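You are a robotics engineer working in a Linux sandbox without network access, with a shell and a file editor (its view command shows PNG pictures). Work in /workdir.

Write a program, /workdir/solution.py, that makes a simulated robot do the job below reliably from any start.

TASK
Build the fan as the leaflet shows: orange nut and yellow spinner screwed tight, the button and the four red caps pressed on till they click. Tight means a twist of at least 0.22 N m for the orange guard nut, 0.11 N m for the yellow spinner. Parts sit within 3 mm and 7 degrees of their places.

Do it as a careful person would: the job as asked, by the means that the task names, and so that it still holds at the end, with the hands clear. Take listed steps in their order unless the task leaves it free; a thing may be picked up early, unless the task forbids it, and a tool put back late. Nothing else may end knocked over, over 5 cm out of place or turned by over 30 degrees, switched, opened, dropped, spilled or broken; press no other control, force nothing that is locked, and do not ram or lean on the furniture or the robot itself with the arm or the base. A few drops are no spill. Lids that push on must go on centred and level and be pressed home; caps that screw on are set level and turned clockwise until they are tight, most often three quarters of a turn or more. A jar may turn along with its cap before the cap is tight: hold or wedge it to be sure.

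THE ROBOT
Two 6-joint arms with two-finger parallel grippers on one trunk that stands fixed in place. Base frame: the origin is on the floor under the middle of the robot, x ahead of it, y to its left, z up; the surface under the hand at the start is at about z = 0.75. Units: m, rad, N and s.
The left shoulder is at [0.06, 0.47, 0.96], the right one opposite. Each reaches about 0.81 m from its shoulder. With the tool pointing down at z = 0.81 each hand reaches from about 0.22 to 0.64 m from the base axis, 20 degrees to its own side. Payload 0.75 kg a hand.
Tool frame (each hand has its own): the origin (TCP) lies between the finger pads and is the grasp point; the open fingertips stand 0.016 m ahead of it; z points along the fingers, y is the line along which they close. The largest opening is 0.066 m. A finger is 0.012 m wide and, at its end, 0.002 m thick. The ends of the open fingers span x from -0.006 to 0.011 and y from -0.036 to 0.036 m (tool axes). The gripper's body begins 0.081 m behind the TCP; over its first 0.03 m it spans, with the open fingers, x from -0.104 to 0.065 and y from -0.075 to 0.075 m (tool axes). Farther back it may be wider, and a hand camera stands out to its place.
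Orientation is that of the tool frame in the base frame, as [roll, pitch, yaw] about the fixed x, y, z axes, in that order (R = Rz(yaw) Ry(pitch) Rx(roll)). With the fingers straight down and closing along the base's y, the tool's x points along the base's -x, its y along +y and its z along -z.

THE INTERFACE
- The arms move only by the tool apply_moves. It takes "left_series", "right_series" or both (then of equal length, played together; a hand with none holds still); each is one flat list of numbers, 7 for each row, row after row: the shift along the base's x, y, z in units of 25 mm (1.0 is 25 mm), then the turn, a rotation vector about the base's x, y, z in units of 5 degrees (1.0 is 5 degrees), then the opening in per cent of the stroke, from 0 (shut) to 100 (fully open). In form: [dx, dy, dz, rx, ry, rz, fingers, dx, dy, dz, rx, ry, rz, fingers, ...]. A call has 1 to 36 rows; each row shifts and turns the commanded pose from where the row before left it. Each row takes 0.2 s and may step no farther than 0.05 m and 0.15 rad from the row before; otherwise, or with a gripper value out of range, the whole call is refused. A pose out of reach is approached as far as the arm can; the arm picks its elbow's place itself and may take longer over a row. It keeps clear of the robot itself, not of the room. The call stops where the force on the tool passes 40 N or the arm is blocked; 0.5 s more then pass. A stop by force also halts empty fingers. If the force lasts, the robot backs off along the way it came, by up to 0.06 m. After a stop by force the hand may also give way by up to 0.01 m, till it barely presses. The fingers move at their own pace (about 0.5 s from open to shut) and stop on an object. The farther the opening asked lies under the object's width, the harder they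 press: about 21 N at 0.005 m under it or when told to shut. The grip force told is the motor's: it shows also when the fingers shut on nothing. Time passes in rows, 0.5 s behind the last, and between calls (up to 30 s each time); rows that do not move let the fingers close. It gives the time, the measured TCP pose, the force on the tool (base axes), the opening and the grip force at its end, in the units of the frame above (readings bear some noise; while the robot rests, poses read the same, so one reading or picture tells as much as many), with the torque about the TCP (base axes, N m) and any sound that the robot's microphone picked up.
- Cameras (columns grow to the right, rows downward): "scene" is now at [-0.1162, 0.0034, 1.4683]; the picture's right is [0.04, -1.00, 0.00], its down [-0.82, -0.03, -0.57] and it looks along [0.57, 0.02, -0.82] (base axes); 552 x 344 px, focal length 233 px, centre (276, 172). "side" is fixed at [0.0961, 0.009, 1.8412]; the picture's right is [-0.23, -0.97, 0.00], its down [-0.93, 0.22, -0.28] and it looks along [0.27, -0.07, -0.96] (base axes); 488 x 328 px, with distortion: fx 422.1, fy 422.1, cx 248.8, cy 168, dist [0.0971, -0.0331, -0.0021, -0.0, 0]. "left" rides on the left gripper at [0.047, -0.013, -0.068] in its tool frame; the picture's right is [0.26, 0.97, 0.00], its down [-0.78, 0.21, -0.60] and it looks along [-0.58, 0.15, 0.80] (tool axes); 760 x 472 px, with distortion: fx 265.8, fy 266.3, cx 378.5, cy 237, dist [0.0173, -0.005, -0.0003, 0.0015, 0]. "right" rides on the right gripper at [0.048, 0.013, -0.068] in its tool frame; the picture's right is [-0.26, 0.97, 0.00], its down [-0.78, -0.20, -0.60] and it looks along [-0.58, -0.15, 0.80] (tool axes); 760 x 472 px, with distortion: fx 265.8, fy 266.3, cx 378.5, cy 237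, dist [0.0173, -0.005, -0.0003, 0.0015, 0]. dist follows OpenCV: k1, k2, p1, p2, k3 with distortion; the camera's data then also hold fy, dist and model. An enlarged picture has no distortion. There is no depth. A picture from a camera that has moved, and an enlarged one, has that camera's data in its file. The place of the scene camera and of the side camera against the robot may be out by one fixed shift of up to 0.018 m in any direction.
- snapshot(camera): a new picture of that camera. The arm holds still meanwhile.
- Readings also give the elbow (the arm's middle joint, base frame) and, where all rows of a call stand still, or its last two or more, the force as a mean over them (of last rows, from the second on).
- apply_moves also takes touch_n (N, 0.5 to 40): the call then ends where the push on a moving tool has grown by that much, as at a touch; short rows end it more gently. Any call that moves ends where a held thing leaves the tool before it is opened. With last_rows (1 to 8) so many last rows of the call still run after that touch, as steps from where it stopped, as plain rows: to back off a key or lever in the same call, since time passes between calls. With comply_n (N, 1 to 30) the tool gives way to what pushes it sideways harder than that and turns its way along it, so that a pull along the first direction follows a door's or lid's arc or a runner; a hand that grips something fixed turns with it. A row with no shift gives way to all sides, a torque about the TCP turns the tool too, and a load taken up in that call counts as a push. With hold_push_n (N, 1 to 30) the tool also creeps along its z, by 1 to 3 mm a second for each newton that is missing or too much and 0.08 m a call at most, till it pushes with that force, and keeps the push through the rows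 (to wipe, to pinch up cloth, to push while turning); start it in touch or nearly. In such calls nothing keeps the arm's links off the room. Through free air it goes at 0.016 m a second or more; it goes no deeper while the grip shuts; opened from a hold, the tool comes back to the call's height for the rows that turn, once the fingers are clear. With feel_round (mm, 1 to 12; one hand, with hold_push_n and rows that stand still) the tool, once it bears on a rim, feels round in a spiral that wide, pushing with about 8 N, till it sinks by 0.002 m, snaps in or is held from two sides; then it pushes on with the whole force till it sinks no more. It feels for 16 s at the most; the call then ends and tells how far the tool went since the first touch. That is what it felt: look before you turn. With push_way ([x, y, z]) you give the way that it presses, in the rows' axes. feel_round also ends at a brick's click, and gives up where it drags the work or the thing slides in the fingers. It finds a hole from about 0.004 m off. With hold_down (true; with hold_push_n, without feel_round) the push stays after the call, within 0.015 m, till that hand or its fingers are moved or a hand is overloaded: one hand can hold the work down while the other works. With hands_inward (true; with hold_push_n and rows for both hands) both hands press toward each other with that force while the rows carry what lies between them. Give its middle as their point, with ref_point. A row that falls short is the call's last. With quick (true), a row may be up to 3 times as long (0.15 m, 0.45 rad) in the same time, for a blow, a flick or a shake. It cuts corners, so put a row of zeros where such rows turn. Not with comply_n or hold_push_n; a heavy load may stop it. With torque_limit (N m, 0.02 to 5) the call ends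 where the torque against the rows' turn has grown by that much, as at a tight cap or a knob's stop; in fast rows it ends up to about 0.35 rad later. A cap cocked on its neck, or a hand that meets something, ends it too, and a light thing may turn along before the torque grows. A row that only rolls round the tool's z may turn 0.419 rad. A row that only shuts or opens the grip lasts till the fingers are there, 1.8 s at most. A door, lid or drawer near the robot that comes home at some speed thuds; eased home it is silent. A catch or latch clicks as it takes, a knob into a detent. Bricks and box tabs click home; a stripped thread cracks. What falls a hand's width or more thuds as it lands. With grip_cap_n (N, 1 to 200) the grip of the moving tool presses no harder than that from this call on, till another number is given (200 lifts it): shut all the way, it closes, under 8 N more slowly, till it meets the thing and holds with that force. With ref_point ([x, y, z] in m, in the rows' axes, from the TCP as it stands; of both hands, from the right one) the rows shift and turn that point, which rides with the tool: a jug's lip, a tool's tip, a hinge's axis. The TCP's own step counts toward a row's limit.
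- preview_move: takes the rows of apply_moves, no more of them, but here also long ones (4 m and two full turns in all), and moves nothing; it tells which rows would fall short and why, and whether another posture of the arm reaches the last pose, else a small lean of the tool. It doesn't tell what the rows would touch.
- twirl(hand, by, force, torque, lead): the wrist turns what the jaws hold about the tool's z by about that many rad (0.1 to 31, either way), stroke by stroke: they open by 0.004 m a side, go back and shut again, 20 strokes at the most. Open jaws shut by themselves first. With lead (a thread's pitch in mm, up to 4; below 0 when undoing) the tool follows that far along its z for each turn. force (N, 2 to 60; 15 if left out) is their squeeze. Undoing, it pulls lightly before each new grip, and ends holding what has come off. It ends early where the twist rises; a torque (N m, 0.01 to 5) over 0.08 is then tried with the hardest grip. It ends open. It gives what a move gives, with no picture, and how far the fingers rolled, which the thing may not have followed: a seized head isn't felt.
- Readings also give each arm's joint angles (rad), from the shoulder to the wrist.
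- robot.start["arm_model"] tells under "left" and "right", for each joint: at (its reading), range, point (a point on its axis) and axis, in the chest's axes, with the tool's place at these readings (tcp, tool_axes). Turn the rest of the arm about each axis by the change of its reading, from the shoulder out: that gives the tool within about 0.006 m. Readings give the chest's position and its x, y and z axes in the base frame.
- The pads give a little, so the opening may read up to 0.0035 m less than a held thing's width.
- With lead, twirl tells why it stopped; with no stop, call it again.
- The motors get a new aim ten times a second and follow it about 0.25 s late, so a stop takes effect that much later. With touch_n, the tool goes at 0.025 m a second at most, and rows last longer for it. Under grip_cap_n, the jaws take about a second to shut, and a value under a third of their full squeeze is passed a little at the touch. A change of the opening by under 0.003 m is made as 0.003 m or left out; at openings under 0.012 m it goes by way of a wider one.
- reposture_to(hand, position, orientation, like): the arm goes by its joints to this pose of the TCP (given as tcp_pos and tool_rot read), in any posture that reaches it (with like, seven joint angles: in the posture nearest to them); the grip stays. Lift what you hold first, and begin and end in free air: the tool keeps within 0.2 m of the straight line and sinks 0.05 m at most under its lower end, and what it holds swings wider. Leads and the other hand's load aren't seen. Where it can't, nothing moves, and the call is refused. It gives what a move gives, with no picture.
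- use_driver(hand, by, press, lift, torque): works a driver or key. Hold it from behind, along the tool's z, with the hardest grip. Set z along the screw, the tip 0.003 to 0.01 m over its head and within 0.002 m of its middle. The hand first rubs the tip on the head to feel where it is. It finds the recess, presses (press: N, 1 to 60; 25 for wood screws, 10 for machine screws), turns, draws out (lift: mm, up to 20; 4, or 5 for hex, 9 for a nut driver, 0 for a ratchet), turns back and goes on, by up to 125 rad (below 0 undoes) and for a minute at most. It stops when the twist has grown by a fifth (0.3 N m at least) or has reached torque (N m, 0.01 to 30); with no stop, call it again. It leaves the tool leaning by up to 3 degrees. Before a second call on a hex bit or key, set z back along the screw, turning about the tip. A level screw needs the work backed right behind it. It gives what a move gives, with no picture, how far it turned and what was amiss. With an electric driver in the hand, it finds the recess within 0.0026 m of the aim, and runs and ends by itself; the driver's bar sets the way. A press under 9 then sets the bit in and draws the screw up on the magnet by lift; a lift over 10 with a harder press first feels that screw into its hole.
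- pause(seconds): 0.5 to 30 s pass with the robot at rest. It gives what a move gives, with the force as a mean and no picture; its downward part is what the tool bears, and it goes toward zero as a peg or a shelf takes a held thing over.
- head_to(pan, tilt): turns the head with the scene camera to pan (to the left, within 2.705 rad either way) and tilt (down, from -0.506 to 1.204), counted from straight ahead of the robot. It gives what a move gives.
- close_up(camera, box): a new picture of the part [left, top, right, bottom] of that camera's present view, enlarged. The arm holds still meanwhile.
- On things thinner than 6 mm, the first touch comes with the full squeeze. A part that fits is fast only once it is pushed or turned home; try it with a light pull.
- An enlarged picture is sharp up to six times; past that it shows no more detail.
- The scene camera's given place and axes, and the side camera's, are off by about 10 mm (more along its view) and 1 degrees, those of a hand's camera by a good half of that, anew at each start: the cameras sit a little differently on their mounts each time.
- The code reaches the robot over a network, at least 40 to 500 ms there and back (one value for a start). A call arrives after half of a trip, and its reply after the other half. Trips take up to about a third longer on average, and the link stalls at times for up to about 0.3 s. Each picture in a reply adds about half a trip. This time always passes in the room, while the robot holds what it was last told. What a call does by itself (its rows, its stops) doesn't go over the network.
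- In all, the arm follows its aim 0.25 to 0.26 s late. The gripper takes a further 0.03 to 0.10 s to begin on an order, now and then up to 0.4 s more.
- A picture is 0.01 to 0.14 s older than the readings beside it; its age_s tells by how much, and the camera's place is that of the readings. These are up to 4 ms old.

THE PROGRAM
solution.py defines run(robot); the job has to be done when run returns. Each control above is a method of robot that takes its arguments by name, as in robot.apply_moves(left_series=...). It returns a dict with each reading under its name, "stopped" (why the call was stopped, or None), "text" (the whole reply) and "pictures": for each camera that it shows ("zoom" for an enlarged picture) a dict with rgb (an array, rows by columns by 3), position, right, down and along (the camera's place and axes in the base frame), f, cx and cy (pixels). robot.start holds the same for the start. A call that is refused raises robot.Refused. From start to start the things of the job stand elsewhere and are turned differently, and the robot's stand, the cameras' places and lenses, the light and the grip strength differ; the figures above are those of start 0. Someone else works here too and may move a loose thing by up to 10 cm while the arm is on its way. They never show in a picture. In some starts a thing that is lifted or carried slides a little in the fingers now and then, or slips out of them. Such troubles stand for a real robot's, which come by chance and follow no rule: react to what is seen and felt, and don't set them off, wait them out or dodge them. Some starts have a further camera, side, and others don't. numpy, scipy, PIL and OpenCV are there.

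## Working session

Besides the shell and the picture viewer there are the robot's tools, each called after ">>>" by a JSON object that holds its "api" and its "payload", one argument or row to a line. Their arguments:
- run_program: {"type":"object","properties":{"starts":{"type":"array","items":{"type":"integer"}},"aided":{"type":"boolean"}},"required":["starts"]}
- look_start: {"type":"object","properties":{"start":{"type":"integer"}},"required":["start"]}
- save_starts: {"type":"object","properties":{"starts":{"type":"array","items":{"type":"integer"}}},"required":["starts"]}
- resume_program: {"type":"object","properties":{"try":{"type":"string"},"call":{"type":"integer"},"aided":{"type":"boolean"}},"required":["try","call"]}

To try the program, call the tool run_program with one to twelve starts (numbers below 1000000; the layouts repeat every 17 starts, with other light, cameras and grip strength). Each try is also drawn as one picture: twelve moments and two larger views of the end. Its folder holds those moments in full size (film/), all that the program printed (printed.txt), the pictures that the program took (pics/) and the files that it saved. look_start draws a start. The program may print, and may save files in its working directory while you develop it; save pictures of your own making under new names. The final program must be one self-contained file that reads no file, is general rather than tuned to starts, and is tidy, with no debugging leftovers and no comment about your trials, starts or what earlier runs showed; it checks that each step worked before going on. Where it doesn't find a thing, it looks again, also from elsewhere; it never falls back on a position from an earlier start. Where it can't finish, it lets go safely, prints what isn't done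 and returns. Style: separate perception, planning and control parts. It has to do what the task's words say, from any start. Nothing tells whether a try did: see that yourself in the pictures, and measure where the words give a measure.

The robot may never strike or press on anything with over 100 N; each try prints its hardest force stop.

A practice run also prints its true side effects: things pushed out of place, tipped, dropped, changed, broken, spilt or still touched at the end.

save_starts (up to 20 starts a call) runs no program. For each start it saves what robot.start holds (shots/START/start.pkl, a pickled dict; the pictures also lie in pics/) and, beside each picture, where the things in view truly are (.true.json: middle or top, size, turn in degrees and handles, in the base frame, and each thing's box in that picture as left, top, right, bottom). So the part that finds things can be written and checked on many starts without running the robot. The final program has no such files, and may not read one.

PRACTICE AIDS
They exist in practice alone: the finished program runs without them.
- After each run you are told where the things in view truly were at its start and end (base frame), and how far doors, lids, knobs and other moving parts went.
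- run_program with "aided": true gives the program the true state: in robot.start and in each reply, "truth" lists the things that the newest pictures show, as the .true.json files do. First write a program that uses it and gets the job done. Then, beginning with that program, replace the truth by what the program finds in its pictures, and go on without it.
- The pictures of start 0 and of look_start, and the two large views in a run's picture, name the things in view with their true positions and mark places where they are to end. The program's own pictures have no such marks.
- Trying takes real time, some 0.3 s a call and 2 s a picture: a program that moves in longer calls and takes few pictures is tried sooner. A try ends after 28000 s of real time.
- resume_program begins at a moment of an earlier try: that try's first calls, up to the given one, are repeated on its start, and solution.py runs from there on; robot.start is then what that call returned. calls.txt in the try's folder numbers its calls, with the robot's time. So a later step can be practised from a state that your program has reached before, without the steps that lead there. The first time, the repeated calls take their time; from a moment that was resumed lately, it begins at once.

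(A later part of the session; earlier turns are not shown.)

```bash
cd /workdir; cat src/a_geometry.py src/b_mesh.py src/c_shapes.py
```

```text
"""Builds the desk fan as its leaflet shows.

The file has four parts: geometry and part shapes, perception, planning and control.
Lengths are in metres and angles in radians; a pose is a 4 x 4 matrix.
"""
import functools
import itertools
from dataclasses import dataclass, field, replace

import cv2
import numpy as np
from scipy.spatial import cKDTree
from scipy.spatial.transform import Rotation

# ======================================================================================
# Geometry
# ======================================================================================

MM = 1e-3
DEG = np.pi / 180
UP = np.array([0.0, 0.0, 1.0])


def unit(v):
    v = np.asarray(v, float)
    return v / np.maximum(np.linalg.norm(v, axis=-1, keepdims=True), 1e-12)


def length(v):
    return float(np.linalg.norm(v))


def wrap(angle, period=2 * np.pi):
    return (angle + period / 2) % period - period / 2


def shortfall(value, ample):
    """By what share a value falls short of an ample one."""
    return np.maximum(0, 1 - value / ample)


def heading(v):
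    return float(np.arctan2(v[1], v[0]))


def level(angle):
    """The horizontal unit vector with this heading."""
    return np.array([np.cos(angle), np.sin(angle), 0.0])


def rot(vector):
    return cv2.Rodrigues(np.asarray(vector, float))[0]


def rotvec(matrix):
    return Rotation.from_matrix(matrix[:3, :3]).as_rotvec()


def rot_y(angle):
    return rot([0, angle, 0])


def rot_z(angle):
    return rot(UP * angle)


def rot_between(a, b):
    """The smallest rotation that takes the direction a to the direction b."""
    axis = np.cross(a, b)
    return rot(unit(axis) * np.arctan2(length(axis), np.dot(a, b)))


def angle_between(a, b):
    return float(np.arctan2(length(np.cross(a, b)), np.dot(a, b)))


def pose(position=(0, 0, 0), rotation=None):
    t = np.eye(4)
    t[:3, 3] = position
    if rotation is not None:
        t[:3, :3] = rotation
    return t


def inverse(t):
    return pose(-t[:3, :3].T @ t[:3, 3], t[:3, :3].T)


def apply(t, points):
    return np.asarray(points) @ t[:3, :3].T + t[:3, 3]


def nudged(t, step):
    """The pose shifted by step[:3] and turned about its own origin by step[3:], in the outer frame."""
    return pose(t[:3, 3] + step[:3], rot(step[3:]) @ t[:3, :3])


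def shifted(t, shift):
    return pose(shift) @ t


def lifted(t, height):
    return shifted(t, height * UP)


def backed(t, distance):
    """The pose drawn back along its own z."""
    return t @ pose(-distance * UP)


def turns_about_z(angles):
    return np.array([pose(rotation=rot_z(angle)) for angle in angles])


def difference(a, b):
    """The step that nudges the pose b to the pose a."""
    return np.r_[a[:3, 3] - b[:3, 3], rotvec(a[:3, :3] @ b[:3, :3].T)]


def tilt_of(t):
    return angle_between(t[:3, 2], UP)



def righted(t):
    """The pose with its z turned straight up."""
    return pose(t[:3, 3], rot_between(t[:3, 2], UP) @ t[:3, :3])
# ======================================================================================
# Part shapes
# ======================================================================================

GREEN, BLUE, RED, ORANGE, YELLOW, DARK, CREAM, STEEL, WOOD, FINGER, HIDDEN = range(11)
BACKDROP = -1


class Mesh:
    """A painted surface of flat four-sided faces, with the edges that the faces share."""

    def __init__(self, *lofts):
        self.lofts = lofts
        points, faces, paints, edges = [], [], [], []
        for rings, paint in lofts:
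            first_point, first_face = sum(map(len, points)), sum(map(len, faces))
            bands, sides = len(rings) - 1, rings.shape[1]
            p = first_point + np.arange((bands + 1) * sides).reshape(bands + 1, sides)
            f = first_face + np.arange(bands * sides).reshape(bands, sides)
            p_next, f_before = np.roll(p, -1, 1), np.roll(f, 1, 1)
            points.append(rings.reshape(-1, 3))
            faces.append(np.stack([p[:-1], p_next[:-1], p_next[1:], p[1:]], -1).reshape(-1, 4))
            paints.append(np.repeat(np.broadcast_to(paint, bands), sides))
            edges.append(np.stack([p[:-1], p[1:], f_before, f], -1).reshape(-1, 4))
            edges.append(np.stack([p[1:-1], p_next[1:-1], f[1:], f[:-1]], -1).reshape(-1, 4))
            if np.allclose(rings[0], rings[-1]):
                edges.append(np.stack([p[0], p_next[0], f[0], f[-1]], -1))
        self.points, self.faces = np.vstack(points), np.vstack(faces)
        self.paints, edges = np.concatenate(paints), np.vstack(edges)
        # An edge is (start, end, the face on its left seen from outside, the face on its right).
        self.edges = edges[np.linalg.norm(self.points[edges[:, 0]] - self.points[edges[:, 1]], axis=1) > 1e-7]
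        quads = self.points[self.faces]
        self.normals = unit(np.cross(quads[:, 2] - quads[:, 0], quads[:, 3] - quads[:, 1]))
        self.centres = quads.mean(1)


def joined(*bodies):
    """One mesh from (mesh, pose) pairs."""
    return Mesh(*((apply(place, rings), paint) for mesh, place in bodies for rings, paint in mesh.lofts))


def circle(radius, sides):
    angles = np.arange(sides) * 2 * np.pi / sides
    return radius * np.stack([np.cos(angles), np.sin(angles)], -1)


def square(half, sides):
    """A square drawn with as many points as circle() uses; sides is a multiple of eight."""
    points = circle(1, sides)
    return half * points / np.abs(points).max(1, keepdims=True)


def loft(sections, paint, place=None):
    """Joins (outline, height) sections given in millimetres, from the underside outwards and up."""
    rings = np.array([np.c_[outline, np.full(len(outline), z)] for outline, z in sections]) * MM
    return (rings if place is None else apply(place, rings)), paint


def lathe(profile, paint, sides=32, place=None):
    """A solid of revolution from (radius, height) pairs in millimetres."""
    return loft([(circle(r, sides), z) for r, z in profile], paint, place)


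def prism(sections, paint, place=None):
    """A loft that is closed at both ends."""
    (low, z0), (high, z1) = sections[0], sections[-1]
    ends = [(np.broadcast_to(np.mean(o, 0), np.shape(o)), np.mean(z)) for o, z in ((low, z0), (high, z1))]
    return loft([ends[0], *sections, ends[1]], paint, place)


def ring(inner, outer, low, high):
    return [(inner, low), (outer, low), (outer, high), (inner, high), (inner, low)]

# Every part's own frame has its origin in the middle of its underside and z up its axis.
# The foot's origin lies under the shaft, with x towards the toe.
PIN_ANGLES = np.pi / 4 + np.arange(4) * np.pi / 2
PIN_CIRCLE = 99 * MM
PEG = np.array([100, 0, 20]) * MM
TABLE_TOP, BOARD_TOP = 0.750, 0.757
BOARD_HALF = np.array([0.155, 0.4])
WORK_PLACE = np.array([0.5, 0.0, BOARD_TOP])        # the middle of the space ahead that both arms reach


def on_pin_circle(angle):
    return pose(level(angle) * PIN_CIRCLE, rot_z(angle))


def foot_mesh():
    plate = np.array([(125.1, 0), (124.7, 17.9), (119.5, 31.4), (109.3, 41.4), (96.1, 46.4), (40.1, 55.3), (-8, 62.6),
                      (-21.6, 61.2), (-37.2, 55.8), (-51.7, 44.3), (-61.7, 28.2), (-65.2, 12.8), (-65.7, 0),
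                      (-65.6, -29.8), (-57.6, -49.5), (-40.5, -62.2), (-22.1, -64.4), (-8.1, -62.2), (40, -54.4),
                      (96, -45.8), (109.2, -41.2), (119.5, -31.3), (124.6, -17.9)])
    inset = plate + 1.5 * unit(np.roll(plate, -1, 0) - np.roll(plate, 1, 0))[:, ::-1] * [-1, 1]
    key = square(14.8, 8)[1::2]
    lofts = [prism([(inset, 2.2), (plate, 5.2), (plate, 18.2), (inset, 20.7)], CREAM),
             lathe([(0, 30), (28, 30), (36.1, 42), (36.1, 93), (34.1, 95), (0, 95)], CREAM),
             prism([(key, 95), (key, 97.3)], DARK),
             lathe([(13.5, 97.3), (13.5, 112.5), (5.9, 112.5), (5.9, 117), (2.95, 117), (2.95, 155), (2, 156),
                    (0, 156)], [CREAM] * 2 + [STEEL] * 5, 24),
             lathe([(2.9, 20), (2.9, 29.3), (2.3, 29.9), (0, 29.9)], DARK, 16, pose(PEG * [1, 1, 0]))]
    bracket = np.vstack([circle(15.7, 16)[:9], [(-19, -43), (19, -43)]])
    for angle in (0, np.pi):
        place = pose(63 * MM * UP, rot_z(angle) @ rot([np.pi / 2, 0, 0]))
        lofts.append(prism([(bracket, 37.5), (bracket, 43.6)], CREAM, place))
        lofts.append(lathe([(8.75, 43.6), (8.75, 49.4), (7.2, 50.9), (0, 50.9)], GREEN, 24, place))
    return Mesh(*lofts)


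def rear_guard_mesh():
    hole, hub = square(15.55, 48), circle(37.05, 48)
    lug = np.vstack([np.roll(circle(8.9, 24), 6, 0)[:13], [(-13, 8.9), (-13, -8.9)]])
    lofts = [lathe(ring(82.95, 88, 33.8, 42.1), GREEN, 96),
             loft([(hole, 0), (hub, 0), (hub, 3.1), (hole, 3.1), (hole, 0)], GREEN)]
    for angle in PIN_ANGLES:
        lofts.append(prism([(lug, 37.4), (lug, 42)], GREEN, on_pin_circle(angle)))
        lofts.append(lathe([(2.95, 42), (2.95, 54.2), (2.35, 54.8), (0, 54.8)], GREEN, 16, on_pin_circle(angle)))
    return Mesh(*lofts)


def front_guard_mesh():
    bridge = np.array([(-14, -6.1), (-6, -6.1), (-6, 6.1), (-14, 6.1)])
    lofts = [lathe(ring(83.05, 88, 0, 6), GREEN, 96),
             lathe([(0, 41), (20, 41), (20, 53.5), (18, 55.8), (13.1, 55.8), (0, 56)], [GREEN] * 4 + [CREAM])]
    for angle in PIN_ANGLES:
        lofts.append(lathe(ring(3.65, 9, 0, 3.9), GREEN, 24, on_pin_circle(angle)))
        lofts.append(prism([(bridge, 0), (bridge, 3.9)], GREEN, on_pin_circle(angle)))
    return Mesh(*lofts)


def propeller_mesh():
    blade = np.array([(13.4, -5.3, 5.7), (39.9, -17.9, 4.1), (47.5, -20.6, 3.9), (55, -20.7, 4), (62.3, -16.9, 4.7),
                      (68.2, -8.3, 6), (71.3, 4.5, 7.8), (70.4, 18.4, 9.8), (63.9, 32.9, 12.1), (54.4, 42.1, 14.2),
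                      (46.4, 44.8, 15.4), (39, 42, 16.6), (27.5, 21.3, 15.7), (21.1, 13.4, 15), (11.3, 4.8, 14.4)])
    sections = [(blade[:, :2], blade[:, 2] - 0.6), (blade[:, :2], blade[:, 2])]
    return Mesh(lathe(ring(3.35, 16.1, 0, 28), BLUE),
                *(prism(sections, BLUE, pose(rotation=rot_z(k * np.pi / 2))) for k in range(4)))


def knob_mesh(radius, shoulder, crown, height, paint):
    """A round cap with a bevelled top and a blind hole underneath; the crown is (radius, height)."""
    return Mesh(lathe([(0, 1), (3.3, 1), (3.3, 0), (radius, 0), (radius, shoulder), crown, (0, height)],
                      [HIDDEN] * 2 + [paint] * 4))


def finger_mesh(opening):
    """Both fingers in the tool frame. Only their slim ends are modelled closely enough to be fitted."""
    sections = [(-70, -24, 26, 9, 52), (-38, -21, 24, 5, 46), (-24, -16, 16.4, 3.9, 19.7), (16, -1.4, 8.6, -0.1, 1.6)]
    lofts = []
    for side in (1, -1):
        outlines = [((np.array([(x1, y0), (x1, y1), (x0, y1), (x0, y0)]) + [0, opening / MM / 2]) * [1, side], z)
                    for z, x0, x1, y0, y1 in sections]
        lofts.append(prism([(outline[::side], z) for outline, z in outlines], [HIDDEN] * 3 + [FINGER] * 2))
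    return Mesh(*lofts)


def cloud_of(*meshes, spacing=4 * MM):
    """Points spread over the surfaces of meshes."""
    points = []
    for quad in (mesh.points[face] for mesh in meshes for face in mesh.faces):
        sides = np.linalg.norm(quad - np.roll(quad, 1, 0), axis=1)
        u, v = (np.linspace(0, 1, int(span / spacing) + 2)[:, None] for span in (sides[1::2].max(), sides[::2].max()))
        near, far = quad[0] + u * (quad[1] - quad[0]), quad[3] + u * (quad[2] - quad[3])
        points.append((near + v[:, None] * (far - near)).reshape(-1, 3))
    points = np.vstack(points)
    return points[np.unique(np.floor(points / spacing), axis=0, return_index=True)[1]]


class Kind:
    """One kind of part. The cage is the profile of a guard's wires, which are too thin to be fitted."""

    def __init__(self, name, mesh, paint, period=0.0, cage=None):
        self.name, self.mesh, self.paint = name, mesh, paint
        self.period = period        # the turn about its axis after which it looks the same; 0 for round parts
        self.radius = np.linalg.norm(mesh.points[:, :2], axis=1).max()
        self.height = mesh.points[:, 2].max()
        self.cloud = cloud_of(mesh, *([Mesh(lathe(cage, HIDDEN))] if cage else []))


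FOOT = Kind("foot", foot_mesh(), CREAM, 2 * np.pi)
REAR = Kind("rear guard", rear_guard_mesh(), GREEN, np.pi / 2, [(37, 2), (62, 4), (76, 11), (84, 22), (86, 34)])
FRONT = Kind("front guard", front_guard_mesh(), GREEN, np.pi / 2, [(86, 6), (84, 18), (76, 30), (60, 39), (20, 43)])
PROPELLER = Kind("propeller", propeller_mesh(), BLUE, np.pi / 2)
NUT = Kind("nut", Mesh(lathe([(14, 0), (23.85, 0), (23.85, 13.2), (22.5, 14.1), (14, 14.1), (14, 0)], ORANGE, 48)),
           ORANGE)
SPINNER = Kind("spinner", knob_mesh(13.47, 16.2, (10.75, 19.7), 21, YELLOW), YELLOW)
BUTTON = Kind("button", knob_mesh(10.95, 14.7, (10.2, 16.5), 17, DARK), DARK)
CAP = Kind("cap", knob_mesh(7.98, 15.85, (7.25, 17.45), 18, RED), RED)

GUARDS = Kind("guards", joined((REAR.mesh, pose()), (FRONT.mesh, pose(42.1 * MM * UP))), GREEN, np.pi / 2)
SMALL = (NUT, SPINNER, BUTTON, CAP)
```

```bash
cd /workdir; cat src/d_kin.py src/d_world.py src/e_vision.py
```

```text
# ======================================================================================
# Kinematics
# ======================================================================================

DOWN = np.diag([-1.0, 1.0, -1.0])


def facing(yaw, tilt=0.0):
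    """A tool rotation: fingers down and leaning by tilt towards the heading yaw, closing across it."""
    return rot_z(yaw) @ rot_y(-tilt) @ DOWN


class Chain:
    """One arm: waist, shoulder, elbow and a three-axis wrist. With all joints at zero it points up."""
    MOVING = [0, 1, 3, 4, 5, 6]

    def __init__(self, start, side):
        model = start["arm_model"][side]
        chest = pose(start["chest position"], np.array(start["chest axes"]).T)
        _, self.shoulder, elbow, _, wrist, _ = apply(chest, np.array(model["point"])[self.MOVING])
        self.limits = np.array(model["range"])[self.MOVING]
        self.upper, self.fore = length(elbow - self.shoulder), length(wrist - elbow)
        self.hand = length(apply(chest, model["tcp"]) - wrist)
        out = level(heading(wrist - self.shoulder))
        self.crank = np.arctan2((elbow - self.shoulder) @ out, elbow[2] - self.shoulder[2]) - model["at"][1]
        self.first_tool = chest @ pose(model["tcp"], Rotation.from_matrix(np.array(model["tool_axes"]).T).as_matrix())
        axes = np.array(model["axis"])[self.MOVING] @ chest[:3, :3].T
        self.signs = np.sign(np.sum(axes * self.jacobian(self.solve(self.first_tool))[3:].T, 1))

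    def joints(self, q):
        """The places of the elbow and the wrist."""
        out = level(q[0])
        elbow = self.shoulder + self.upper * (np.sin(q[1] + self.crank) * out + np.cos(q[1] + self.crank) * UP)
        return elbow, elbow + self.fore * (np.sin(q[1] + q[2]) * out + np.cos(q[1] + q[2]) * UP)

    def forward(self, q):
        rotation = rot_z(q[0]) @ rot_y(q[1] + q[2]) @ rot_z(q[3]) @ rot_y(q[4]) @ rot_z(q[5])
        return pose(self.joints(q)[1] + self.hand * rotation[:, 2], rotation)

    def jacobian(self, q, point=np.zeros(3)):
        """How each joint shifts a point that rides with the tool, and turns the tool."""
        elbow, wrist = self.joints(q)
        tool, forearm = self.forward(q), rot_z(q[0]) @ rot_y(q[1] + q[2]) @ rot_z(q[3])
        across = level(q[0] + np.pi / 2)
        axes = np.array([UP, across, across, forearm[:, 2], forearm[:, 1], tool[:3, 2]])
        levers = apply(tool, point) - np.array([self.shoulder, self.shoulder, elbow, wrist, wrist, wrist])
        return np.vstack([np.cross(axes, levers).T, axes.T])

    def to_wrist(self, tools):
        return tools[..., :3, 3] - self.hand * tools[..., :3, 2] - self.shoulder

    def spare(self, tools):
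        """How much farther the arm could stretch than a tool pose, or each of an array of them, asks."""
        return self.upper + self.fore - np.linalg.norm(self.to_wrist(tools), axis=-1)

    def solve(self, tools):
        """The joint angles for tool poses, elbow up; a pose out of reach gives the stretched arm."""
        x, y, z = np.moveaxis(self.to_wrist(tools), -1, 0)
        waist = np.arctan2(y, x)
        bend = np.arccos(np.clip((x * x + y * y + z * z - self.upper ** 2 - self.fore ** 2)
                                 / (2 * self.upper * self.fore), -1, 1))
        lean = (np.arctan2(np.hypot(x, y), z)
                - np.arctan2(self.fore * np.sin(bend), self.upper + self.fore * np.cos(bend)))
        cw, sw, cp, sp = np.cos(waist), np.sin(waist), np.cos(lean + bend), np.sin(lean + bend)
        forearm = np.stack([cw * cp, sw * cp, -sp, -sw, cw, 0 * cw, cw * sp, sw * sp, cp], -1)
        w = forearm.reshape(*waist.shape, 3, 3) @ tools[..., :3, :3]
        return np.stack([waist, lean - self.crank, bend + self.crank, np.arctan2(w[..., 1, 2], w[..., 0, 2]),
                         np.arccos(np.clip(w[..., 2, 2], -1, 1)), np.arctan2(w[..., 2, 1], -w[..., 2, 0])], -1)

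    def strain(self, tools):
        """A cost for tool poses that grows towards the arm's limits and is infinite beyond them."""
        q, spare = self.solve(tools), self.spare(tools)
        play = np.minimum(q - self.limits[:, 0], self.limits[:, 1] - q).min(-1)
        within = (play > 0.05) & (spare > 8 * MM) & (q[..., 4] > 0.3) & (np.abs(q[..., 3]) < 2.4)
        cost = (1.5 * shortfall(spare, 40 * MM) ** 2 + 2 * shortfall(play, 0.25) ** 2
                + 4 * shortfall(q[..., 4], 0.8) ** 2 + 0.35 * q[..., 3] ** 2 + 0.03 * q[..., 5] ** 2)
        return np.where(within, cost, np.inf)

    def drawn_in(self, tool, spare=12 * MM):
        """A tool pose, brought towards the shoulder as far as the reach asks."""
        while self.spare(tool) < spare and length(self.to_wrist(tool)[:2]) > 0.1:
            tool = shifted(tool, -3 * MM * level(heading(self.to_wrist(tool))))
        return tool

# ======================================================================================
# The leaflet's steps, and what is known of the work place
# ======================================================================================


@dataclass(eq=False)
class Step:
    """One part to be fitted. The heights are those of its underside above its home."""
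    kind: Kind
    home: np.ndarray        # its pose in the foot's frame
    over: float             # where it is clear of everything below it
    entry: float            # where it meets what it goes on
    rest: float = 0.0       # where it comes to rest unless it is pressed or screwed on
    twist: float = 0.0      # the torque to tighten it with, with a margin over what the task asks
    clicks: bool = False


STEPS = [Step(BUTTON, pose(PEG + 2 * MM * UP), 8 * MM, 8 * MM, 3 * MM, clicks=True),
         Step(REAR, pose(95 * MM * UP), 61 * MM, 17.5 * MM),
         Step(NUT, pose(98.1 * MM * UP), 57.9 * MM, 14.4 * MM, 5.4 * MM, twist=0.38),
         Step(PROPELLER, pose(117 * MM * UP), 39 * MM, 39 * MM),
         Step(SPINNER, pose(145 * MM * UP), 11 * MM, 11 * MM, 5.5 * MM, twist=0.24),
         Step(FRONT, pose(137.1 * MM * UP), 30 * MM, 12.7 * MM),
         *(Step(CAP, lifted(on_pin_circle(angle), 141 * MM), 8.8 * MM, 8.8 * MM, 3 * MM, clicks=True)
           for angle in PIN_ANGLES)]


@dataclass(eq=False)
class Part:
    kind: Kind
    place: np.ndarray


@dataclass
class World:
    board: np.ndarray
    foot: Part
    loose: list                                     # the parts that lie about; one in a hand is not among them
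    fitted: dict = field(default_factory=dict)      # the part on the fan for each step, in the order of fitting

    @property
    def fan(self):
        return [self.foot, *self.fitted.values()]

    @property
    def parts(self):
        return self.fan + self.loose

    @property
    def steps_left(self):
        return [step for step in STEPS if step not in self.fitted]

    def on_fan(self, kind):
        return next((part for part in self.fan if part.kind is kind), None)

    def steps_for(self, kind):
        """The steps that a part may be used for: the one whose turn it is, else all that are left of its kind."""
        left = self.steps_left
        return left[:1] if left[0].kind is kind else [step for step in left if step.kind is kind]

    def cloud(self):
        return np.vstack([apply(part.place, part.kind.cloud) for part in self.parts])

    def fit(self, part, step):
        self.loose = [other for other in self.loose if other is not part]
        self.fitted[step], part.place = part, self.foot.place @ step.home

    def move_fan(self, motion):
        for part in self.fan:
            part.place = motion @ part.place

    def beyond_board(self, points):
        """How far points lie outside the board's edge; negative on the board."""
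        return (np.abs(apply(inverse(self.board), points)[..., :2]) - BOARD_HALF).max(-1)

    def floor(self, points):
        return np.where(self.beyond_board(points) < 0, BOARD_TOP, TABLE_TOP)

    def copy(self):
        return World(self.board, replace(self.foot), [replace(part) for part in self.loose],
                     {step: replace(part) for step, part in self.fitted.items()})

    def without(self, *parts):
        return World(self.board, self.foot, [part for part in self.loose if part not in parts], self.fitted)

    def before(self, step, foot_place):
        """The world as it will be when a step's turn has come, with the foot at a given place."""
        earlier = STEPS[:STEPS.index(step)]
        loose = [part for part in self.loose if part.kind is step.kind or all(part.kind is not s.kind for s in earlier)]
        return World(self.board, Part(FOOT, foot_place), loose, {s: Part(s.kind, foot_place @ s.home) for s in earlier})
# ======================================================================================
# Perception: pictures, paints and the fitting of shapes to edges
# ======================================================================================

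MAT_COLOUR = np.array([85.0, 95.0, 103.0])


class View:
    """A picture as a pinhole camera took it. Camera axes: x right, y down, z along the view."""

    def __init__(self, picture, gains=1.0):
        self.f, self.centre = picture["f"], np.array([picture["cx"], picture["cy"]]) - 0.5
        rgb = picture["rgb"]
        if "dist" in picture:
            lens = np.array([[self.f, 0, self.centre[0]], [0, picture["fy"], self.centre[1]], [0, 0, 1]])
            pinhole = lens.copy()
            pinhole[1, 1] = self.f
            maps = cv2.initUndistortRectifyMap(lens, np.asarray(picture["dist"], float), None, pinhole,
                                               rgb.shape[1::-1], cv2.CV_32F)
            rgb = cv2.remap(rgb, *maps, cv2.INTER_CUBIC, borderMode=cv2.BORDER_REPLICATE)
        self.rgb = (rgb * gains).astype(np.float32)
        self.size = np.array(rgb.shape[1::-1])
        axes = np.stack([picture["right"], picture["down"], picture["along"]], 1)
        self.told = pose(picture["position"], Rotation.from_matrix(axes).as_matrix())

    def project(self, points):
        return points[..., :2] / np.maximum(points[..., 2:], 1e-4) * self.f + self.centre

    def rays(self, pixels):
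        flat = (np.asarray(pixels, float) - self.centre) / self.f
        return np.concatenate([flat, np.ones_like(flat[..., :1])], -1)

    def inside(self, pixels, margin=0):
        return ((pixels >= margin) & (pixels <= self.size - 1 - margin)).all(-1)

    def box_around(self, points):
        """The box, shaped like the picture, that holds these points; no smaller than is worth enlarging."""
        pixels = self.project(points)
        low, high = pixels.min(0), pixels.max(0)
        half = np.clip(((high - low) / self.size).max(), 1 / 6, 0.99) * self.size / 2
        middle = np.clip((low + high) / 2, half, self.size - half)
        return [int(x) for x in (*(middle - half), *(middle + half))]

    def colours(self, pixels):
        """The colours at a two-dimensional array of pixels."""
        return cv2.remap(self.rgb, pixels.astype(np.float32), None, cv2.INTER_LINEAR,
                         borderMode=cv2.BORDER_REPLICATE)


def likeness(rgb, paint):
    """How much white-balanced colours look like a paint, from 0 to 1."""
    logs = np.log(rgb + 10)
    u, v = logs[..., 0] - logs[..., 1], logs[..., 2] - logs[..., 1]
    if paint == GREEN:
        score = np.minimum((-u - 0.08) / 0.35, (0.04 - v) / 0.2)
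    elif paint == BLUE:
        score = np.minimum((-u - 0.18) / 0.3, (v + 0.08) / 0.12)
    elif paint == RED:
        score = np.minimum((u - 0.28) / 0.4, (v + 0.6) / 0.25)
    elif paint == ORANGE:
        score = np.minimum((u - 0.3) / 0.17, (-v - 0.35) / 0.3)
    elif paint == YELLOW:
        score = np.minimum((-v - 0.45) / 0.35, (0.48 - u) / 0.12)
    elif paint == WOOD:
        score = np.minimum((u - 0.08) / 0.12, (-v - 0.15) / 0.15)
    elif paint == CREAM:
        light = rgb.mean(-1)
        score = np.maximum((light - 110) / 60, np.minimum((u - v + 0.1) / 0.18, (light - 40) / 30))
        score = np.minimum(score, (0.36 - np.hypot(u - 0.03, v + 0.05)) / 0.12)
    else:
        score = np.minimum((92 - rgb.max(-1)) / 45, (0.45 - np.hypot(u, v)) / 0.2)
    return np.clip(score, 0, 1)


def first_hits(rays, bodies):
    """The depth and paint of what each ray meets first among (mesh, pose in the camera) bodies."""
    depth, paint = np.full(len(rays), np.inf), np.full(len(rays), BACKDROP)
    rays32 = rays.astype(np.float32)
    for mesh, place in bodies:
        eye = inverse(place)[:3, 3]
        facing = np.flatnonzero(np.sum((eye - mesh.centres) * mesh.normals, 1) > 0)
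        quads = apply(place, mesh.points)[mesh.faces[facing]]
        walls = unit(np.cross(quads, np.roll(quads, -1, 1))).astype(np.float32)
        within = rays32 @ walls[:, 0].T <= 1e-6
        for k in (1, 2, 3):
            within &= rays32 @ walls[:, k].T <= 1e-6
        r, q = np.nonzero(within)
        normals = mesh.normals[facing[q]] @ place[:3, :3].T
        reach = np.sum(normals * quads[q, 0], 1) / np.minimum(np.sum(normals * rays[r], 1), -1e-9)
        reach[reach <= 0] = np.inf
        np.minimum.at(depth, r, reach)
        nearest = np.isfinite(reach) & (reach == depth[r])
        paint[r[nearest]] = mesh.paints[facing[q[nearest]]]
    return depth, paint


@dataclass
class Outline:
    """Points on the visible paint borders of a shape in one view."""
    view: View
    edges: np.ndarray       # the mesh edge of each point, running with the shape on its left
    along: np.ndarray       # where on that edge, from 0 to 1
    inner: np.ndarray       # the paint on the shape's side
    outer: np.ndarray       # the paint beyond

    def locate(self, mesh, place):
        """The points in the camera frame, their pixels and the outward normals in the picture."""
        start, end = (apply(place, mesh.points[self.edges[:, k]]) for k in (0, 1))
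        points = start + self.along[:, None] * (end - start)
        pixels = self.view.project(points)
        way = unit(self.view.project(points + 1e-4 * unit(end - start)) - pixels)
        return points, pixels, np.stack([-way[:, 1], way[:, 0]], 1)

    def only(self, keep):
        return Outline(self.view, self.edges[keep], self.along[keep], self.inner[keep], self.outer[keep])


def outline_of(view, mesh, place, others=(), most=500, gap=2.0):
    """Samples the borders of a shape that should show in a view, given the other bodies there."""
    eye = inverse(place)[:3, 3]
    facing = np.sum((eye - mesh.centres) * mesh.normals, 1) > 0
    edges = np.vstack([mesh.edges, mesh.edges[:, [1, 0, 3, 2]]])
    left, right = mesh.paints[edges[:, 2]], mesh.paints[edges[:, 3]]
    edges = edges[facing[edges[:, 2]] & (left != HIDDEN) & (~facing[edges[:, 3]] | (left < right))]
    ends = apply(place, mesh.points)[edges[:, :2]]
    pixels = view.project(ends)
    near = (ends[..., 2].min(1) > 0.01) & (pixels.max(1) > 0).all(1) & (pixels.min(1) < view.size).all(1)
    edges, spans = edges[near], np.linalg.norm(pixels[near, 1] - pixels[near, 0], axis=1)
    total = np.r_[0, np.cumsum(spans)]
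    marks = np.arange(0.5, total[-1], max(2.0, total[-1] / most))
    which = np.searchsorted(total, marks, side="right") - 1
    inner = mesh.paints[edges[which, 2]]
    outline = Outline(view, edges[which], (marks - total[which]) / spans[which], inner, inner)
    points, pixels, normals = outline.locate(mesh, place)
    probes = np.vstack([pixels - 0.3 * normals, pixels + gap * normals])
    depth, paint = (a.reshape(2, -1) for a in first_hits(view.rays(probes), [(mesh, place), *others]))
    outline.outer = paint[1]
    clear = (depth[1] > points[:, 2] - 2 * MM) & (paint[0] == inner)
    return outline.only(clear & (paint[1] != inner) & (paint[1] < FINGER) & view.inside(pixels, 3))


def find_edges(outline, pixels, normals, reach):
    """Searches across an outline; gives each edge's offset in pixels and how clear it is."""
    steps = np.arange(-reach - 5, reach + 6)
    line = pixels[:, None] + steps[None, :, None] * normals[:, None]
    side = (normals[:, ::-1] * [1, -1])[:, None]
    rgb = sum(outline.view.colours(line + k * side) for k in (-1.2, 0, 1.2)) / 3
    belongs = np.zeros(rgb.shape[:2])
    for inner, outer in set(zip(outline.inner, outline.outer)):
        rows = (outline.inner == inner) & (outline.outer == outer)
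        if inner in (DARK, FINGER) and outer in (BACKDROP, CREAM):
            belongs[rows] = -np.log(rgb[rows].max(-1) + 10) / 0.5
        elif inner == STEEL:
            belongs[rows] = 0 if outer == BACKDROP else 1 - likeness(rgb[rows], outer)
        elif inner == CREAM and outer not in (BACKDROP, STEEL):
            belongs[rows] = 1 - likeness(rgb[rows], outer)
        else:
            belongs[rows] = likeness(rgb[rows], inner)
    mean = (belongs[:, :-1] + belongs[:, 1:]) / 2
    fall = np.minimum(mean[:, 2:-7] - mean[:, 7:-2], 1) * outline.view.inside(line[:, 5:-5], 3)
    change = np.linalg.norm(rgb[:, 2:] - rgb[:, :-2], axis=2)
    near = steps[5:-5] / (reach + 1)
    best = np.argmax(fall * (1 - 0.5 * near ** 2) * np.sqrt(change[:, 4:-4]), 1)
    rows = np.arange(len(best))[:, None]
    window = best[:, None] + 5 + np.arange(-3, 4)
    contrast = rgb[rows[:, 0], window[:, -1]] - rgb[rows[:, 0], window[:, 0]]
    slope = np.einsum("nkc,nc->nk", rgb[rows, window + 1] - rgb[rows, window - 1], unit(contrast))
    slope = np.maximum(slope - 0.3 * slope.max(1, keepdims=True), 0) + 1e-6
    offset = np.sum(slope * steps[window], 1) / slope.sum(1)
    return offset, np.clip((fall[rows[:, 0], best] - 0.2) / 0.4, 0, 1)


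@dataclass
class Fit:
    """A shape's pose, and how well the pictures bear it out."""
    place: np.ndarray
    cover: np.ndarray       # the covariance of a step that nudges the pose
    share: float            # the share of the expected outline that was found in place
    count: int              # the number of outline points found in place

    def moved(self, frame):
        """The same fit in another frame, given the pose of its present frame in that one."""
        turn = np.kron(np.eye(2), frame[:3, :3])
        return Fit(frame @ self.place, turn @ self.cover @ turn.T, self.share, self.count)


def spread(shift, turn, axes=np.eye(3)):
    """A pose covariance from the standard deviations along and about axes, one for each or one for all."""
    roots = np.kron(np.eye(2), axes) * np.r_[np.ones(3) * shift, np.ones(3) * turn]
    return roots @ roots.T


def edge_terms(outline, mesh, place, targets):
    """How far an outline lies from its edges, the slope of that, and its noise, all in pixels."""
    points, pixels, normals = outline.locate(mesh, place)
    scale = outline.view.f / points[:, 2]
    way = np.c_[normals, -np.sum(normals * points[:, :2], 1) / points[:, 2]] * scale[:, None]
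    slope = np.c_[way, np.cross(points - place[:3, 3], way)]
    return np.sum((targets - pixels) * normals, 1), slope, np.hypot(0.35, 0.07 * MM * scale)


def fit_shape(views, mesh, guess, cover, others=(), reach=4 * MM, start=None):
    """Fits a shape to the edges in views taken from one place; the guess and its covariance are the prior."""
    prior, place = np.linalg.inv(cover), guess if start is None else start
    normal, share, count = prior, 0.0, 0
    reaches = [reach, reach] + [reach / 2 ** k for k in range(1, 6) if reach / 2 ** k > 0.6 * MM] + [0.6 * MM] * 2
    for reach in reaches:
        found = []
        for view in views:
            outline = outline_of(view, mesh, place, others)
            if len(outline.edges) > 5:
                points, pixels, normals = outline.locate(mesh, place)
                span = int(np.clip(reach * view.f / np.median(points[:, 2]), 2, 70))
                offset, clear = find_edges(outline, pixels, normals, span)
                found.append((outline, pixels + offset[:, None] * normals, clear, np.full(len(clear), span)))
        if not found:
            return Fit(place, cover, 0.0, 0)
        clear, spans = (np.concatenate([f[k] for f in found]) for k in (2, 3))
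        for narrowing in (1.0, 0.6, 0.35, 0.2, 0.2):
            terms = [edge_terms(outline, mesh, place, targets) for outline, targets, _, _ in found]
            miss, slope, noise = (np.concatenate(t) for t in zip(*terms))
            width = np.maximum(1.5 * noise, spans * narrowing * 0.5)
            weight = clear / (1 + (miss / width) ** 2) ** 2 / noise ** 2 * min(1, 120 / len(miss))
            normal = slope.T @ (slope * weight[:, None]) + prior
            place = nudged(place, np.linalg.solve(normal, slope.T @ (weight * miss) + prior @ difference(guess, place)))
        good = (clear > 0.3) & (np.abs(miss) < 3 * noise)
        share, count = float(good.mean()), int(good.sum())
    return Fit(place, np.linalg.inv(normal), share, count)
```

```bash
cd /workdir; cat src/f_search.py src/f_track.py src/g_calibration.py
```

```text
# ======================================================================================
# Perception: searching pictures for parts
# ======================================================================================

CELL = 2.5 * MM             # the grid on which pictures are laid out as seen from above


@dataclass
class Shot:
    """Views taken from one place, the finer ones last."""
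    views: list
    camera: np.ndarray      # the camera's pose in the base frame
    fingers: list           # the (mesh, pose in the camera) bodies of the hand that carries it

    def colours(self, points):
        """The colours at a two-dimensional array of points, and whether each point is in sight."""
        points = apply(inverse(self.camera), points)
        rgb, seen = np.zeros(points.shape, np.float32), np.zeros(points.shape[:2], bool)
        for view in self.views:
            pixels = view.project(points)
            inside = view.inside(pixels) & (points[..., 2] > 0)
            rgb[inside], seen = view.colours(pixels)[inside], seen | inside
        if self.fingers:
            rays = np.ones((*points[::3, ::3].shape[:2], 3))
            rays[..., :2] = points[::3, ::3, :2] / np.maximum(points[::3, ::3, 2:], 1e-4)
            hidden = np.isfinite(first_hits(rays.reshape(-1, 3), self.fingers)[0]).reshape(rays.shape[:2])
            seen &= np.kron(hidden, np.ones((3, 3)))[:seen.shape[0], :seen.shape[1]] == 0
        return rgb, seen

    def bodies(self, parts):
        """What may hide a thing: the fingers and these parts."""
        return self.fingers + [(part.kind.mesh, inverse(self.camera) @ part.place) for part in parts]


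def level_grid(centre, half, cell=CELL):
    """A level grid of points around a centre; rows run along y and columns along x."""
    x, y = (cell * np.arange(-int(h / cell), int(h / cell) + 1) for h in half)
    return np.stack([*np.meshgrid(x, y), np.zeros((len(y), len(x)))], -1) + centre


def balanced(wanted, unwanted, strictness=1):
    return (wanted / wanted.sum() - strictness * unwanted / unwanted.sum()).astype(np.float32)


@functools.cache
def stencil_of(kind):
    """A part from above as (height, weights) layers: positive on its paint and negative around it."""
    mesh, middle = kind.mesh, int(kind.radius / CELL) + 6
    top = np.full((2 * middle + 1,) * 2, -1.0, np.float32)
    fine = cv2.resize(top, None, fx=5, fy=5)
    for face in np.argsort(mesh.centres[:, 2]):
        if mesh.normals[face, 2] > 0.3:
            corners = (mesh.points[mesh.faces[face], :2] / CELL + middle) * 5 + 2
            height = mesh.centres[face, 2] if mesh.paints[face] == kind.paint else -1.0
            cv2.fillPoly(fine, [np.round(corners).astype(np.int32)], height)
    top = fine[2::5, 2::5]
    near, far = (cv2.dilate(top, cv2.getStructuringElement(cv2.MORPH_ELLIPSE, (size, size))) for size in (5, 11))
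    weights = balanced(top >= 0, (near < 0) & (far >= 0), 2 if kind.paint == DARK else 1)
    heights = np.where(top >= 0, top, far)
    layers = np.where(weights != 0, np.floor(heights / (30 * MM)), -1)
    return [(float(np.median(heights[layers == k])), weights * (layers == k)) for k in np.unique(layers) if k >= 0]


def best_places(shot, stencil, paint, yaws, centre, half, cell=CELL):
    """Where a stencil matches a shot best, as (score, pose) pairs with the best first."""
    border = len(stencil[0][1]) // 2
    grid = level_grid(centre, np.add(half, (border + 0.5) * cell), cell)
    maps = []
    for height, _ in stencil:
        rgb, seen = shot.colours(grid + height * UP)
        maps.append((likeness(rgb, paint) * seen).astype(np.float32))
    scores = []
    for yaw in yaws:
        turn = cv2.getRotationMatrix2D((border, border), -yaw / DEG, 1)
        scores.append(sum(cv2.matchTemplate(picture, cv2.warpAffine(weights, turn, weights.shape), cv2.TM_CCORR)
                          for picture, (_, weights) in zip(maps, stencil)))
    best, which = np.max(scores, 0), np.argmax(scores, 0)
    rows, columns = np.nonzero((best == cv2.dilate(best, np.ones((7, 7)))) & (best > 0.1))
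    found = [(float(best[r, c]), pose(grid[r + border, c + border], rot_z(yaws[which[r, c]])))
             for r, c in zip(rows, columns)]
    return sorted(found, key=lambda pair: -pair[0])


def search(shot, kind, centre, half, yaws=None):
    """The places in a level rectangle where an upright part seems to stand."""
    if yaws is None:
        yaws = np.arange(0, kind.period, 8 * MM / kind.radius) if kind.period else [0.0]
    return best_places(shot, stencil_of(kind), kind.paint, yaws, centre, half)


def find_board(shot):
    """The board's pose: a rectangle with no bare wood in it and bare wood all round it."""
    cell, band = 5 * MM, 30 * MM
    outside = (np.abs(level_grid(np.zeros(3), [BOARD_HALF[1] + 3 * band] * 2, cell)[..., :2]) - BOARD_HALF).max(-1)
    weights = balanced((outside > 0) & (outside < band), (outside <= 0) & (outside > -band))
    found = best_places(shot, [(0.0, weights)], WOOD, np.arange(-16, 16.5) * DEG, WORK_PLACE, (0.2, 0.3), cell)
    return found[0][1] if found and found[0][0] > 0.3 else None


def white_balance(shot, centre, half, parts=()):
    """The gains that give the bare mat in a level rectangle its true colour."""
    grid = level_grid(centre, half, 2 * CELL)
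    rgb, bare = shot.colours(grid)
    for part in parts:
        bare &= np.linalg.norm(grid[..., :2] - part.place[:2, 3], axis=-1) > part.kind.radius + 20 * MM
    return MAT_COLOUR / np.median(rgb[bare], 0) if bare.sum() > 100 else np.ones(3)


def measure(shot, kind, guess, others, shift, turn, reach=4 * MM, axes=np.eye(3)):
    """Fits a part near a guess, which is good to a shift and a turn in these axes. All is in the base frame."""
    to_camera = inverse(shot.camera)
    near = [part for part in others if length((part.place - guess)[:3, 3]) < part.kind.radius + kind.radius + 0.12]
    cover = spread(shift, turn, to_camera[:3, :3] @ axes)
    return fit_shape(shot.views, kind.mesh, to_camera @ guess, cover, shot.bodies(near), reach).moved(shot.camera)

# ======================================================================================
# Perception: finding the parts and the fan
# ======================================================================================

LEAST_SCORE = {FOOT: 0.35, REAR: 0.2, FRONT: 0.13, GUARDS: 0.13, PROPELLER: 0.45, NUT: 0.22, SPINNER: 0.35,
               BUTTON: 0.25, CAP: 0.35}
LEAST_SHARE = 0.4
LEVEL = np.array([0.3, 0.3, 5]) * DEG       # how far a part that stands on the board may be turned from a guess


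def lying_pose(kind):
    """A part on its side over the origin, its top towards x."""
    return pose([-kind.height / 2, 0, kind.radius], rot_y(np.pi / 2))


def middle_of(kind, place):
    return apply(place, kind.height / 2 * UP)


def stances(kind, point, world):
    """The ways in which a small part may rest over a point, likeliest first, as (pose, doubt of the turn) pairs."""
    floor = np.r_[point[:2], world.floor(point)]
    yield pose(floor), LEVEL * [1, 1, 0.01]
    beyond = world.beyond_board(point)
    if abs(beyond) < kind.radius + 8 * MM:
        yield pose(np.r_[point[:2], TABLE_TOP + BOARD_TOP - floor[2]]), LEVEL * [1, 1, 0.01]
        outwards = unit([world.beyond_board(point + 1e-3 * axis) - beyond for axis in np.eye(3)])
        slope = np.arcsin((BOARD_TOP - TABLE_TOP) / (1.4 * kind.radius))
        leaning = pose(rotation=rot(np.cross(UP, outwards) * slope))
        middle = np.r_[point[:2], TABLE_TOP + kind.radius * np.sin(slope) + kind.height / 2 * np.cos(slope)]
        yield shifted(leaning, middle - middle_of(kind, leaning)), np.array([10, 10, 0.05]) * DEG
    for yaw in np.arange(12) * 30 * DEG:
        yield pose(floor, rot_z(yaw)) @ lying_pose(kind), np.array([2, 2, 15]) * DEG


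def settle_small(shot, kind, point, world, others):
    """Fits a small part that was seen over a point, whichever way it rests."""
    best = None
    for rank, (guess, turn) in enumerate(stances(kind, point, world)):
        fit = measure(shot, kind, guess, others, np.array([5, 5, 1]) * MM, turn, 5 * MM)
        if best is None or fit.share > best.share + 0.02:
            best = fit
        if best.share > 0.93 and rank == 0:
            break
    return best


def hole_contrast(shot, kind, place, height):
    """How much the middle of one end of a knob differs in colour from the ring around it."""
    rings = [np.c_[circle(radius, 16), np.full(16, height)] for radius in (1 * MM, 2.2 * MM, 5 * MM, 6 * MM)]
    rgb = shot.colours(apply(place, np.array(rings)))[0]
    return float(np.abs(np.log(rgb[:2].sum(-1) + 20) - np.log(np.median(rgb[2:].sum(-1)) + 20)).mean())


def right_way_round(shot, kind, place):
    """Turns a knob's pose end for end if the end that faces the camera shows that it is the other one."""
    facing_share = unit(shot.camera[:3, 3] - middle_of(kind, place)) @ place[:3, 2]
    if kind is NUT or abs(facing_share) < 0.3:
        return place
    top_shows = facing_share > 0
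    holed = hole_contrast(shot, kind, place, kind.height * top_shows) > 0.2
    return place @ pose(kind.height * UP, rot_y(np.pi)) if holed == top_shows else place


def fit_candidate(shot, kind, place, world, others):
    """Fits a part at a place that a search has turned up."""
    if kind in SMALL:
        return settle_small(shot, kind, place[:3, 3], world, others)
    astride = world.beyond_board(place[:3, 3]) > -kind.radius and kind is not FOOT
    shift, turn = np.array([5, 5, 3 if astride else 1]) * MM, 4 * DEG if astride else LEVEL
    return measure(shot, kind, place, others, shift, turn, 7 * MM)


def refind(shot, world, part):
    """The pose of a loose part that should be near its known place; None if it is not there."""
    kind, others = part.kind, world.without(part).parts
    point = middle_of(kind, part.place)
    yaws = heading(part.place[:3, 0]) + np.arange(-3, 4) * 4 * DEG if kind.period else None
    found = [place for score, place in search(shot, kind, np.r_[point[:2], world.floor(point)], (0.025, 0.025), yaws)
             if score > LEAST_SCORE[kind]]
    if not found:
        return None
    place = min(found, key=lambda place: length(place[:2, 3] - point[:2])) if kind in SMALL else found[0]
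    fit = fit_candidate(shot, kind, place, world, others)
    if fit.share < LEAST_SHARE:
        return None
    if kind in SMALL:
        if fit.place[:3, 2] @ part.place[:3, 2] < -0.7:
            fit.place = fit.place @ pose(kind.height * UP, rot_y(np.pi))
        fit.place = right_way_round(shot, kind, fit.place)
        fit.place[:3, :3] = rot_between(part.place[:3, 2], fit.place[:3, 2]) @ part.place[:3, :3]
    return fit.place


def accounted_for(shot, kind, place, parts):
    """Whether what was found at a place lies within one of these parts, or in line with one as the camera sees it."""
    eye, point = shot.camera[:3, 3], middle_of(kind, place)
    for part in parts:
        middle = middle_of(part.kind, part.place)
        if part.kind is not FOOT and length(middle - point) < 0.7 * max(part.kind.radius, kind.radius) + 6 * MM:
            return True
        if part.kind.paint == kind.paint and length(np.cross(middle - eye, unit(point - eye))) < part.kind.radius + 5 * MM:
            return True
    ray = apply(inverse(shot.camera), point)
    return bool(first_hits(ray[None] / ray[2], shot.bodies(parts))[0][0] < ray[2]) and kind in SMALL


def missing_kinds(world):
    return [kind for kind in (REAR, PROPELLER, FRONT, NUT, SPINNER, CAP, BUTTON)
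            for _ in range(sum(s.kind is kind for s in world.steps_left) - sum(p.kind is kind for p in world.loose))]


def find_missing(shot, world, kinds):
    """Adds to the world whichever of its missing parts of these kinds the shot shows."""
    for kind in kinds:
        for score, place in search(shot, kind, world.board[:3, 3], BOARD_HALF + [0.07, 0.14]):
            if kind not in missing_kinds(world) or score < LEAST_SCORE[kind]:
                break
            if not accounted_for(shot, kind, place, world.parts):
                fit = fit_candidate(shot, kind, place, world, world.parts)
                if fit.share > 0.25:
                    world.loose.append(Part(kind, fit.place))


def fan_motion(shot, world, within, load=()):
    """How the fan lies against its known place, from which it may be this far off; None if it is not there."""
    anchor = world.on_fan(REAR) or world.foot
    kind = GUARDS if world.on_fan(FRONT) else anchor.kind
    others = [part for part in (*world.parts, *load) if part is not anchor and (kind, part.kind) != (GUARDS, FRONT)]
    guess = anchor.place
    if within > 5 * MM:
        turns = min(kind.period / 2, 12 * within)
        found = search(shot, kind, guess[:3, 3], (within, within), heading(guess[:3, 0]) + np.arange(-turns, turns, 0.06))
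        if not found or found[0][0] < 0.5 * LEAST_SCORE[kind]:
            return None
        guess = found[0][1]
    fit = measure(shot, kind, guess, others, np.array([4, 4, 2]) * MM, LEVEL, 6 * MM if within > 5 * MM else 3 * MM)
    return fit.place @ inverse(anchor.place) if fit.share > LEAST_SHARE else None


def held_pose(shot, tool, kind, held, others, fresh=False):
    """A held part's pose in the tool frame; None if it does not show. A freshly lifted guard hangs askew."""
    shift, turn, reach = np.array([3, 0.4, 3]) * MM, np.array([1, 5, 2]) * DEG, 4 * MM
    if kind is REAR:
        shift, turn, reach = np.array([5, 2, 8]) * MM, np.array([6, 6, 3]) * DEG, 12 * MM if fresh else 6 * MM
    fit = measure(shot, kind, tool @ held, others, shift, turn, reach, tool[:3, :3])
    return inverse(tool) @ fit.place if fit.share > LEAST_SHARE else None

# ======================================================================================
# Perception: where the cameras and the joints truly stand
# ======================================================================================

JOINT_DOUBT = np.array([1.0, 1.0, 1.0, 2.0, 2.0, 2.0]) * DEG
HAND_MOUNT_DOUBT = np.repeat([6 * MM, 0.6 * DEG], 3)
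SCENE_MOUNT_DOUBT = np.repeat([20 * MM, 1.2 * DEG], 3)


class Lens:
    """A camera's true place, on a hand's tool or else in the room, and the errors of that arm's readings."""

    def __init__(self, told, chain=None):
        self.told, self.chain = told, chain
        self.errors = np.zeros(12)      # the step from the told mount to the true one; true less read joint angles
        self.doubt = np.r_[HAND_MOUNT_DOUBT if chain else SCENE_MOUNT_DOUBT, JOINT_DOUBT]
        self.gains = np.ones(3)

    @property
    def mount(self):
        return nudged(self.told, self.errors[:6])

    def angles(self, view):
        return self.chain.solve(view.told @ inverse(self.told)) + self.errors[6:]

    def carrier(self, view):
        """The true pose of what carried the camera when it took a view."""
        return self.chain.forward(self.angles(view)) if self.chain else np.eye(4)

    def shot(self, views, opening=None):
        fingers = [(finger_mesh(opening), inverse(self.mount))] if self.chain else []
        return Shot(views, self.carrier(views[0]) @ self.mount, fingers)

    def slopes(self, view, point):
        """How the errors shift and turn a thing that is seen at a point."""
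        carrier, slope = self.carrier(view), np.zeros((6, 12))
        axes = carrier[:3, :3]
        slope[:3, :3] = slope[3:, 3:6] = axes
        slope[:3, 3:6] = np.cross(axes.T, point - (carrier @ self.mount)[:3, 3]).T
        if self.chain:
            slope[:, 6:] = self.chain.jacobian(self.angles(view), apply(inverse(carrier), point))
        return slope


@dataclass
class Sighting:
    """A fit in a camera's frame: of a part at rest, or of the hand's own fingers if part is None."""
    lens: Lens
    view: View
    fit: Fit
    part: object = None


def sighting_terms(sighting):
    """How far a sighting puts its thing from where it is thought to be; the slope and covariance of that."""
    lens, view = sighting.lens, sighting.view
    carrier = lens.carrier(view)
    seen = sighting.fit.moved(carrier @ lens.mount)
    slope, distance = lens.slopes(view, seen.place[:3, 3]), length(sighting.fit.place[:3, 3])
    if sighting.part is None:
        slope[:, 6:] = 0
        return difference(seen.place, carrier), slope, seen.cover + spread(0.1 * MM, 1 * DEG)
    cover = seen.cover + spread(0.15 * MM + distance / 1000, 0.2 * DEG)
    ray = seen.place[:3, 3] - (carrier @ lens.mount)[:3, 3]
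    cover[:3, :3] += np.outer(ray, ray) / 400 ** 2
    return difference(seen.place, sighting.part.place), slope, cover


def calibrate(lenses, sightings):
    """Finds the errors of all lenses and the poses of the sighted parts, which stand on the board as a rule."""
    parts = list(dict.fromkeys(s.part for s in sightings if s.part))
    first = dict(zip(lenses + parts, np.cumsum([0] + [12] * len(lenses) + [6] * len(parts))))
    size = 12 * len(lenses) + 6 * len(parts)
    for tolerance in (1e3, 30, 10, 4, 2, 2, 2):
        normal, right = np.eye(size) * 1e-3, np.zeros(size)

        def add(miss, cover, slopes, robust=True):
            slope = np.zeros((len(miss), size))
            for thing, block in slopes.items():
                slope[:, first[thing]:first[thing] + block.shape[1]] = block
            weight = np.linalg.inv(cover)
            if robust:
                weight /= 1 + miss @ weight @ miss / len(miss) / tolerance ** 2
            normal[:] += slope.T @ weight @ slope
            right[:] -= slope.T @ weight @ miss

        for lens in lenses:
            add(lens.errors, np.diag(lens.doubt ** 2), {lens: np.eye(12)}, robust=False)
        for part in parts:
            lean = rotvec(rot_between(UP, part.place[:3, 2]))[:2]
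            add(np.r_[part.place[2, 3] - BOARD_TOP, lean], np.diag([0.7 * MM, 0.15 * DEG, 0.15 * DEG]) ** 2,
                {part: np.eye(6)[2:5]})
        for sighting in sightings:
            miss, slope, cover = sighting_terms(sighting)
            add(miss, cover, {sighting.lens: slope, **({sighting.part: -np.eye(6)} if sighting.part else {})})
        step = np.linalg.solve(normal, right)
        for lens in lenses:
            lens.errors += step[first[lens]:][:12]
        for part in parts:
            part.place = nudged(part.place, step[first[part]:][:6])
```

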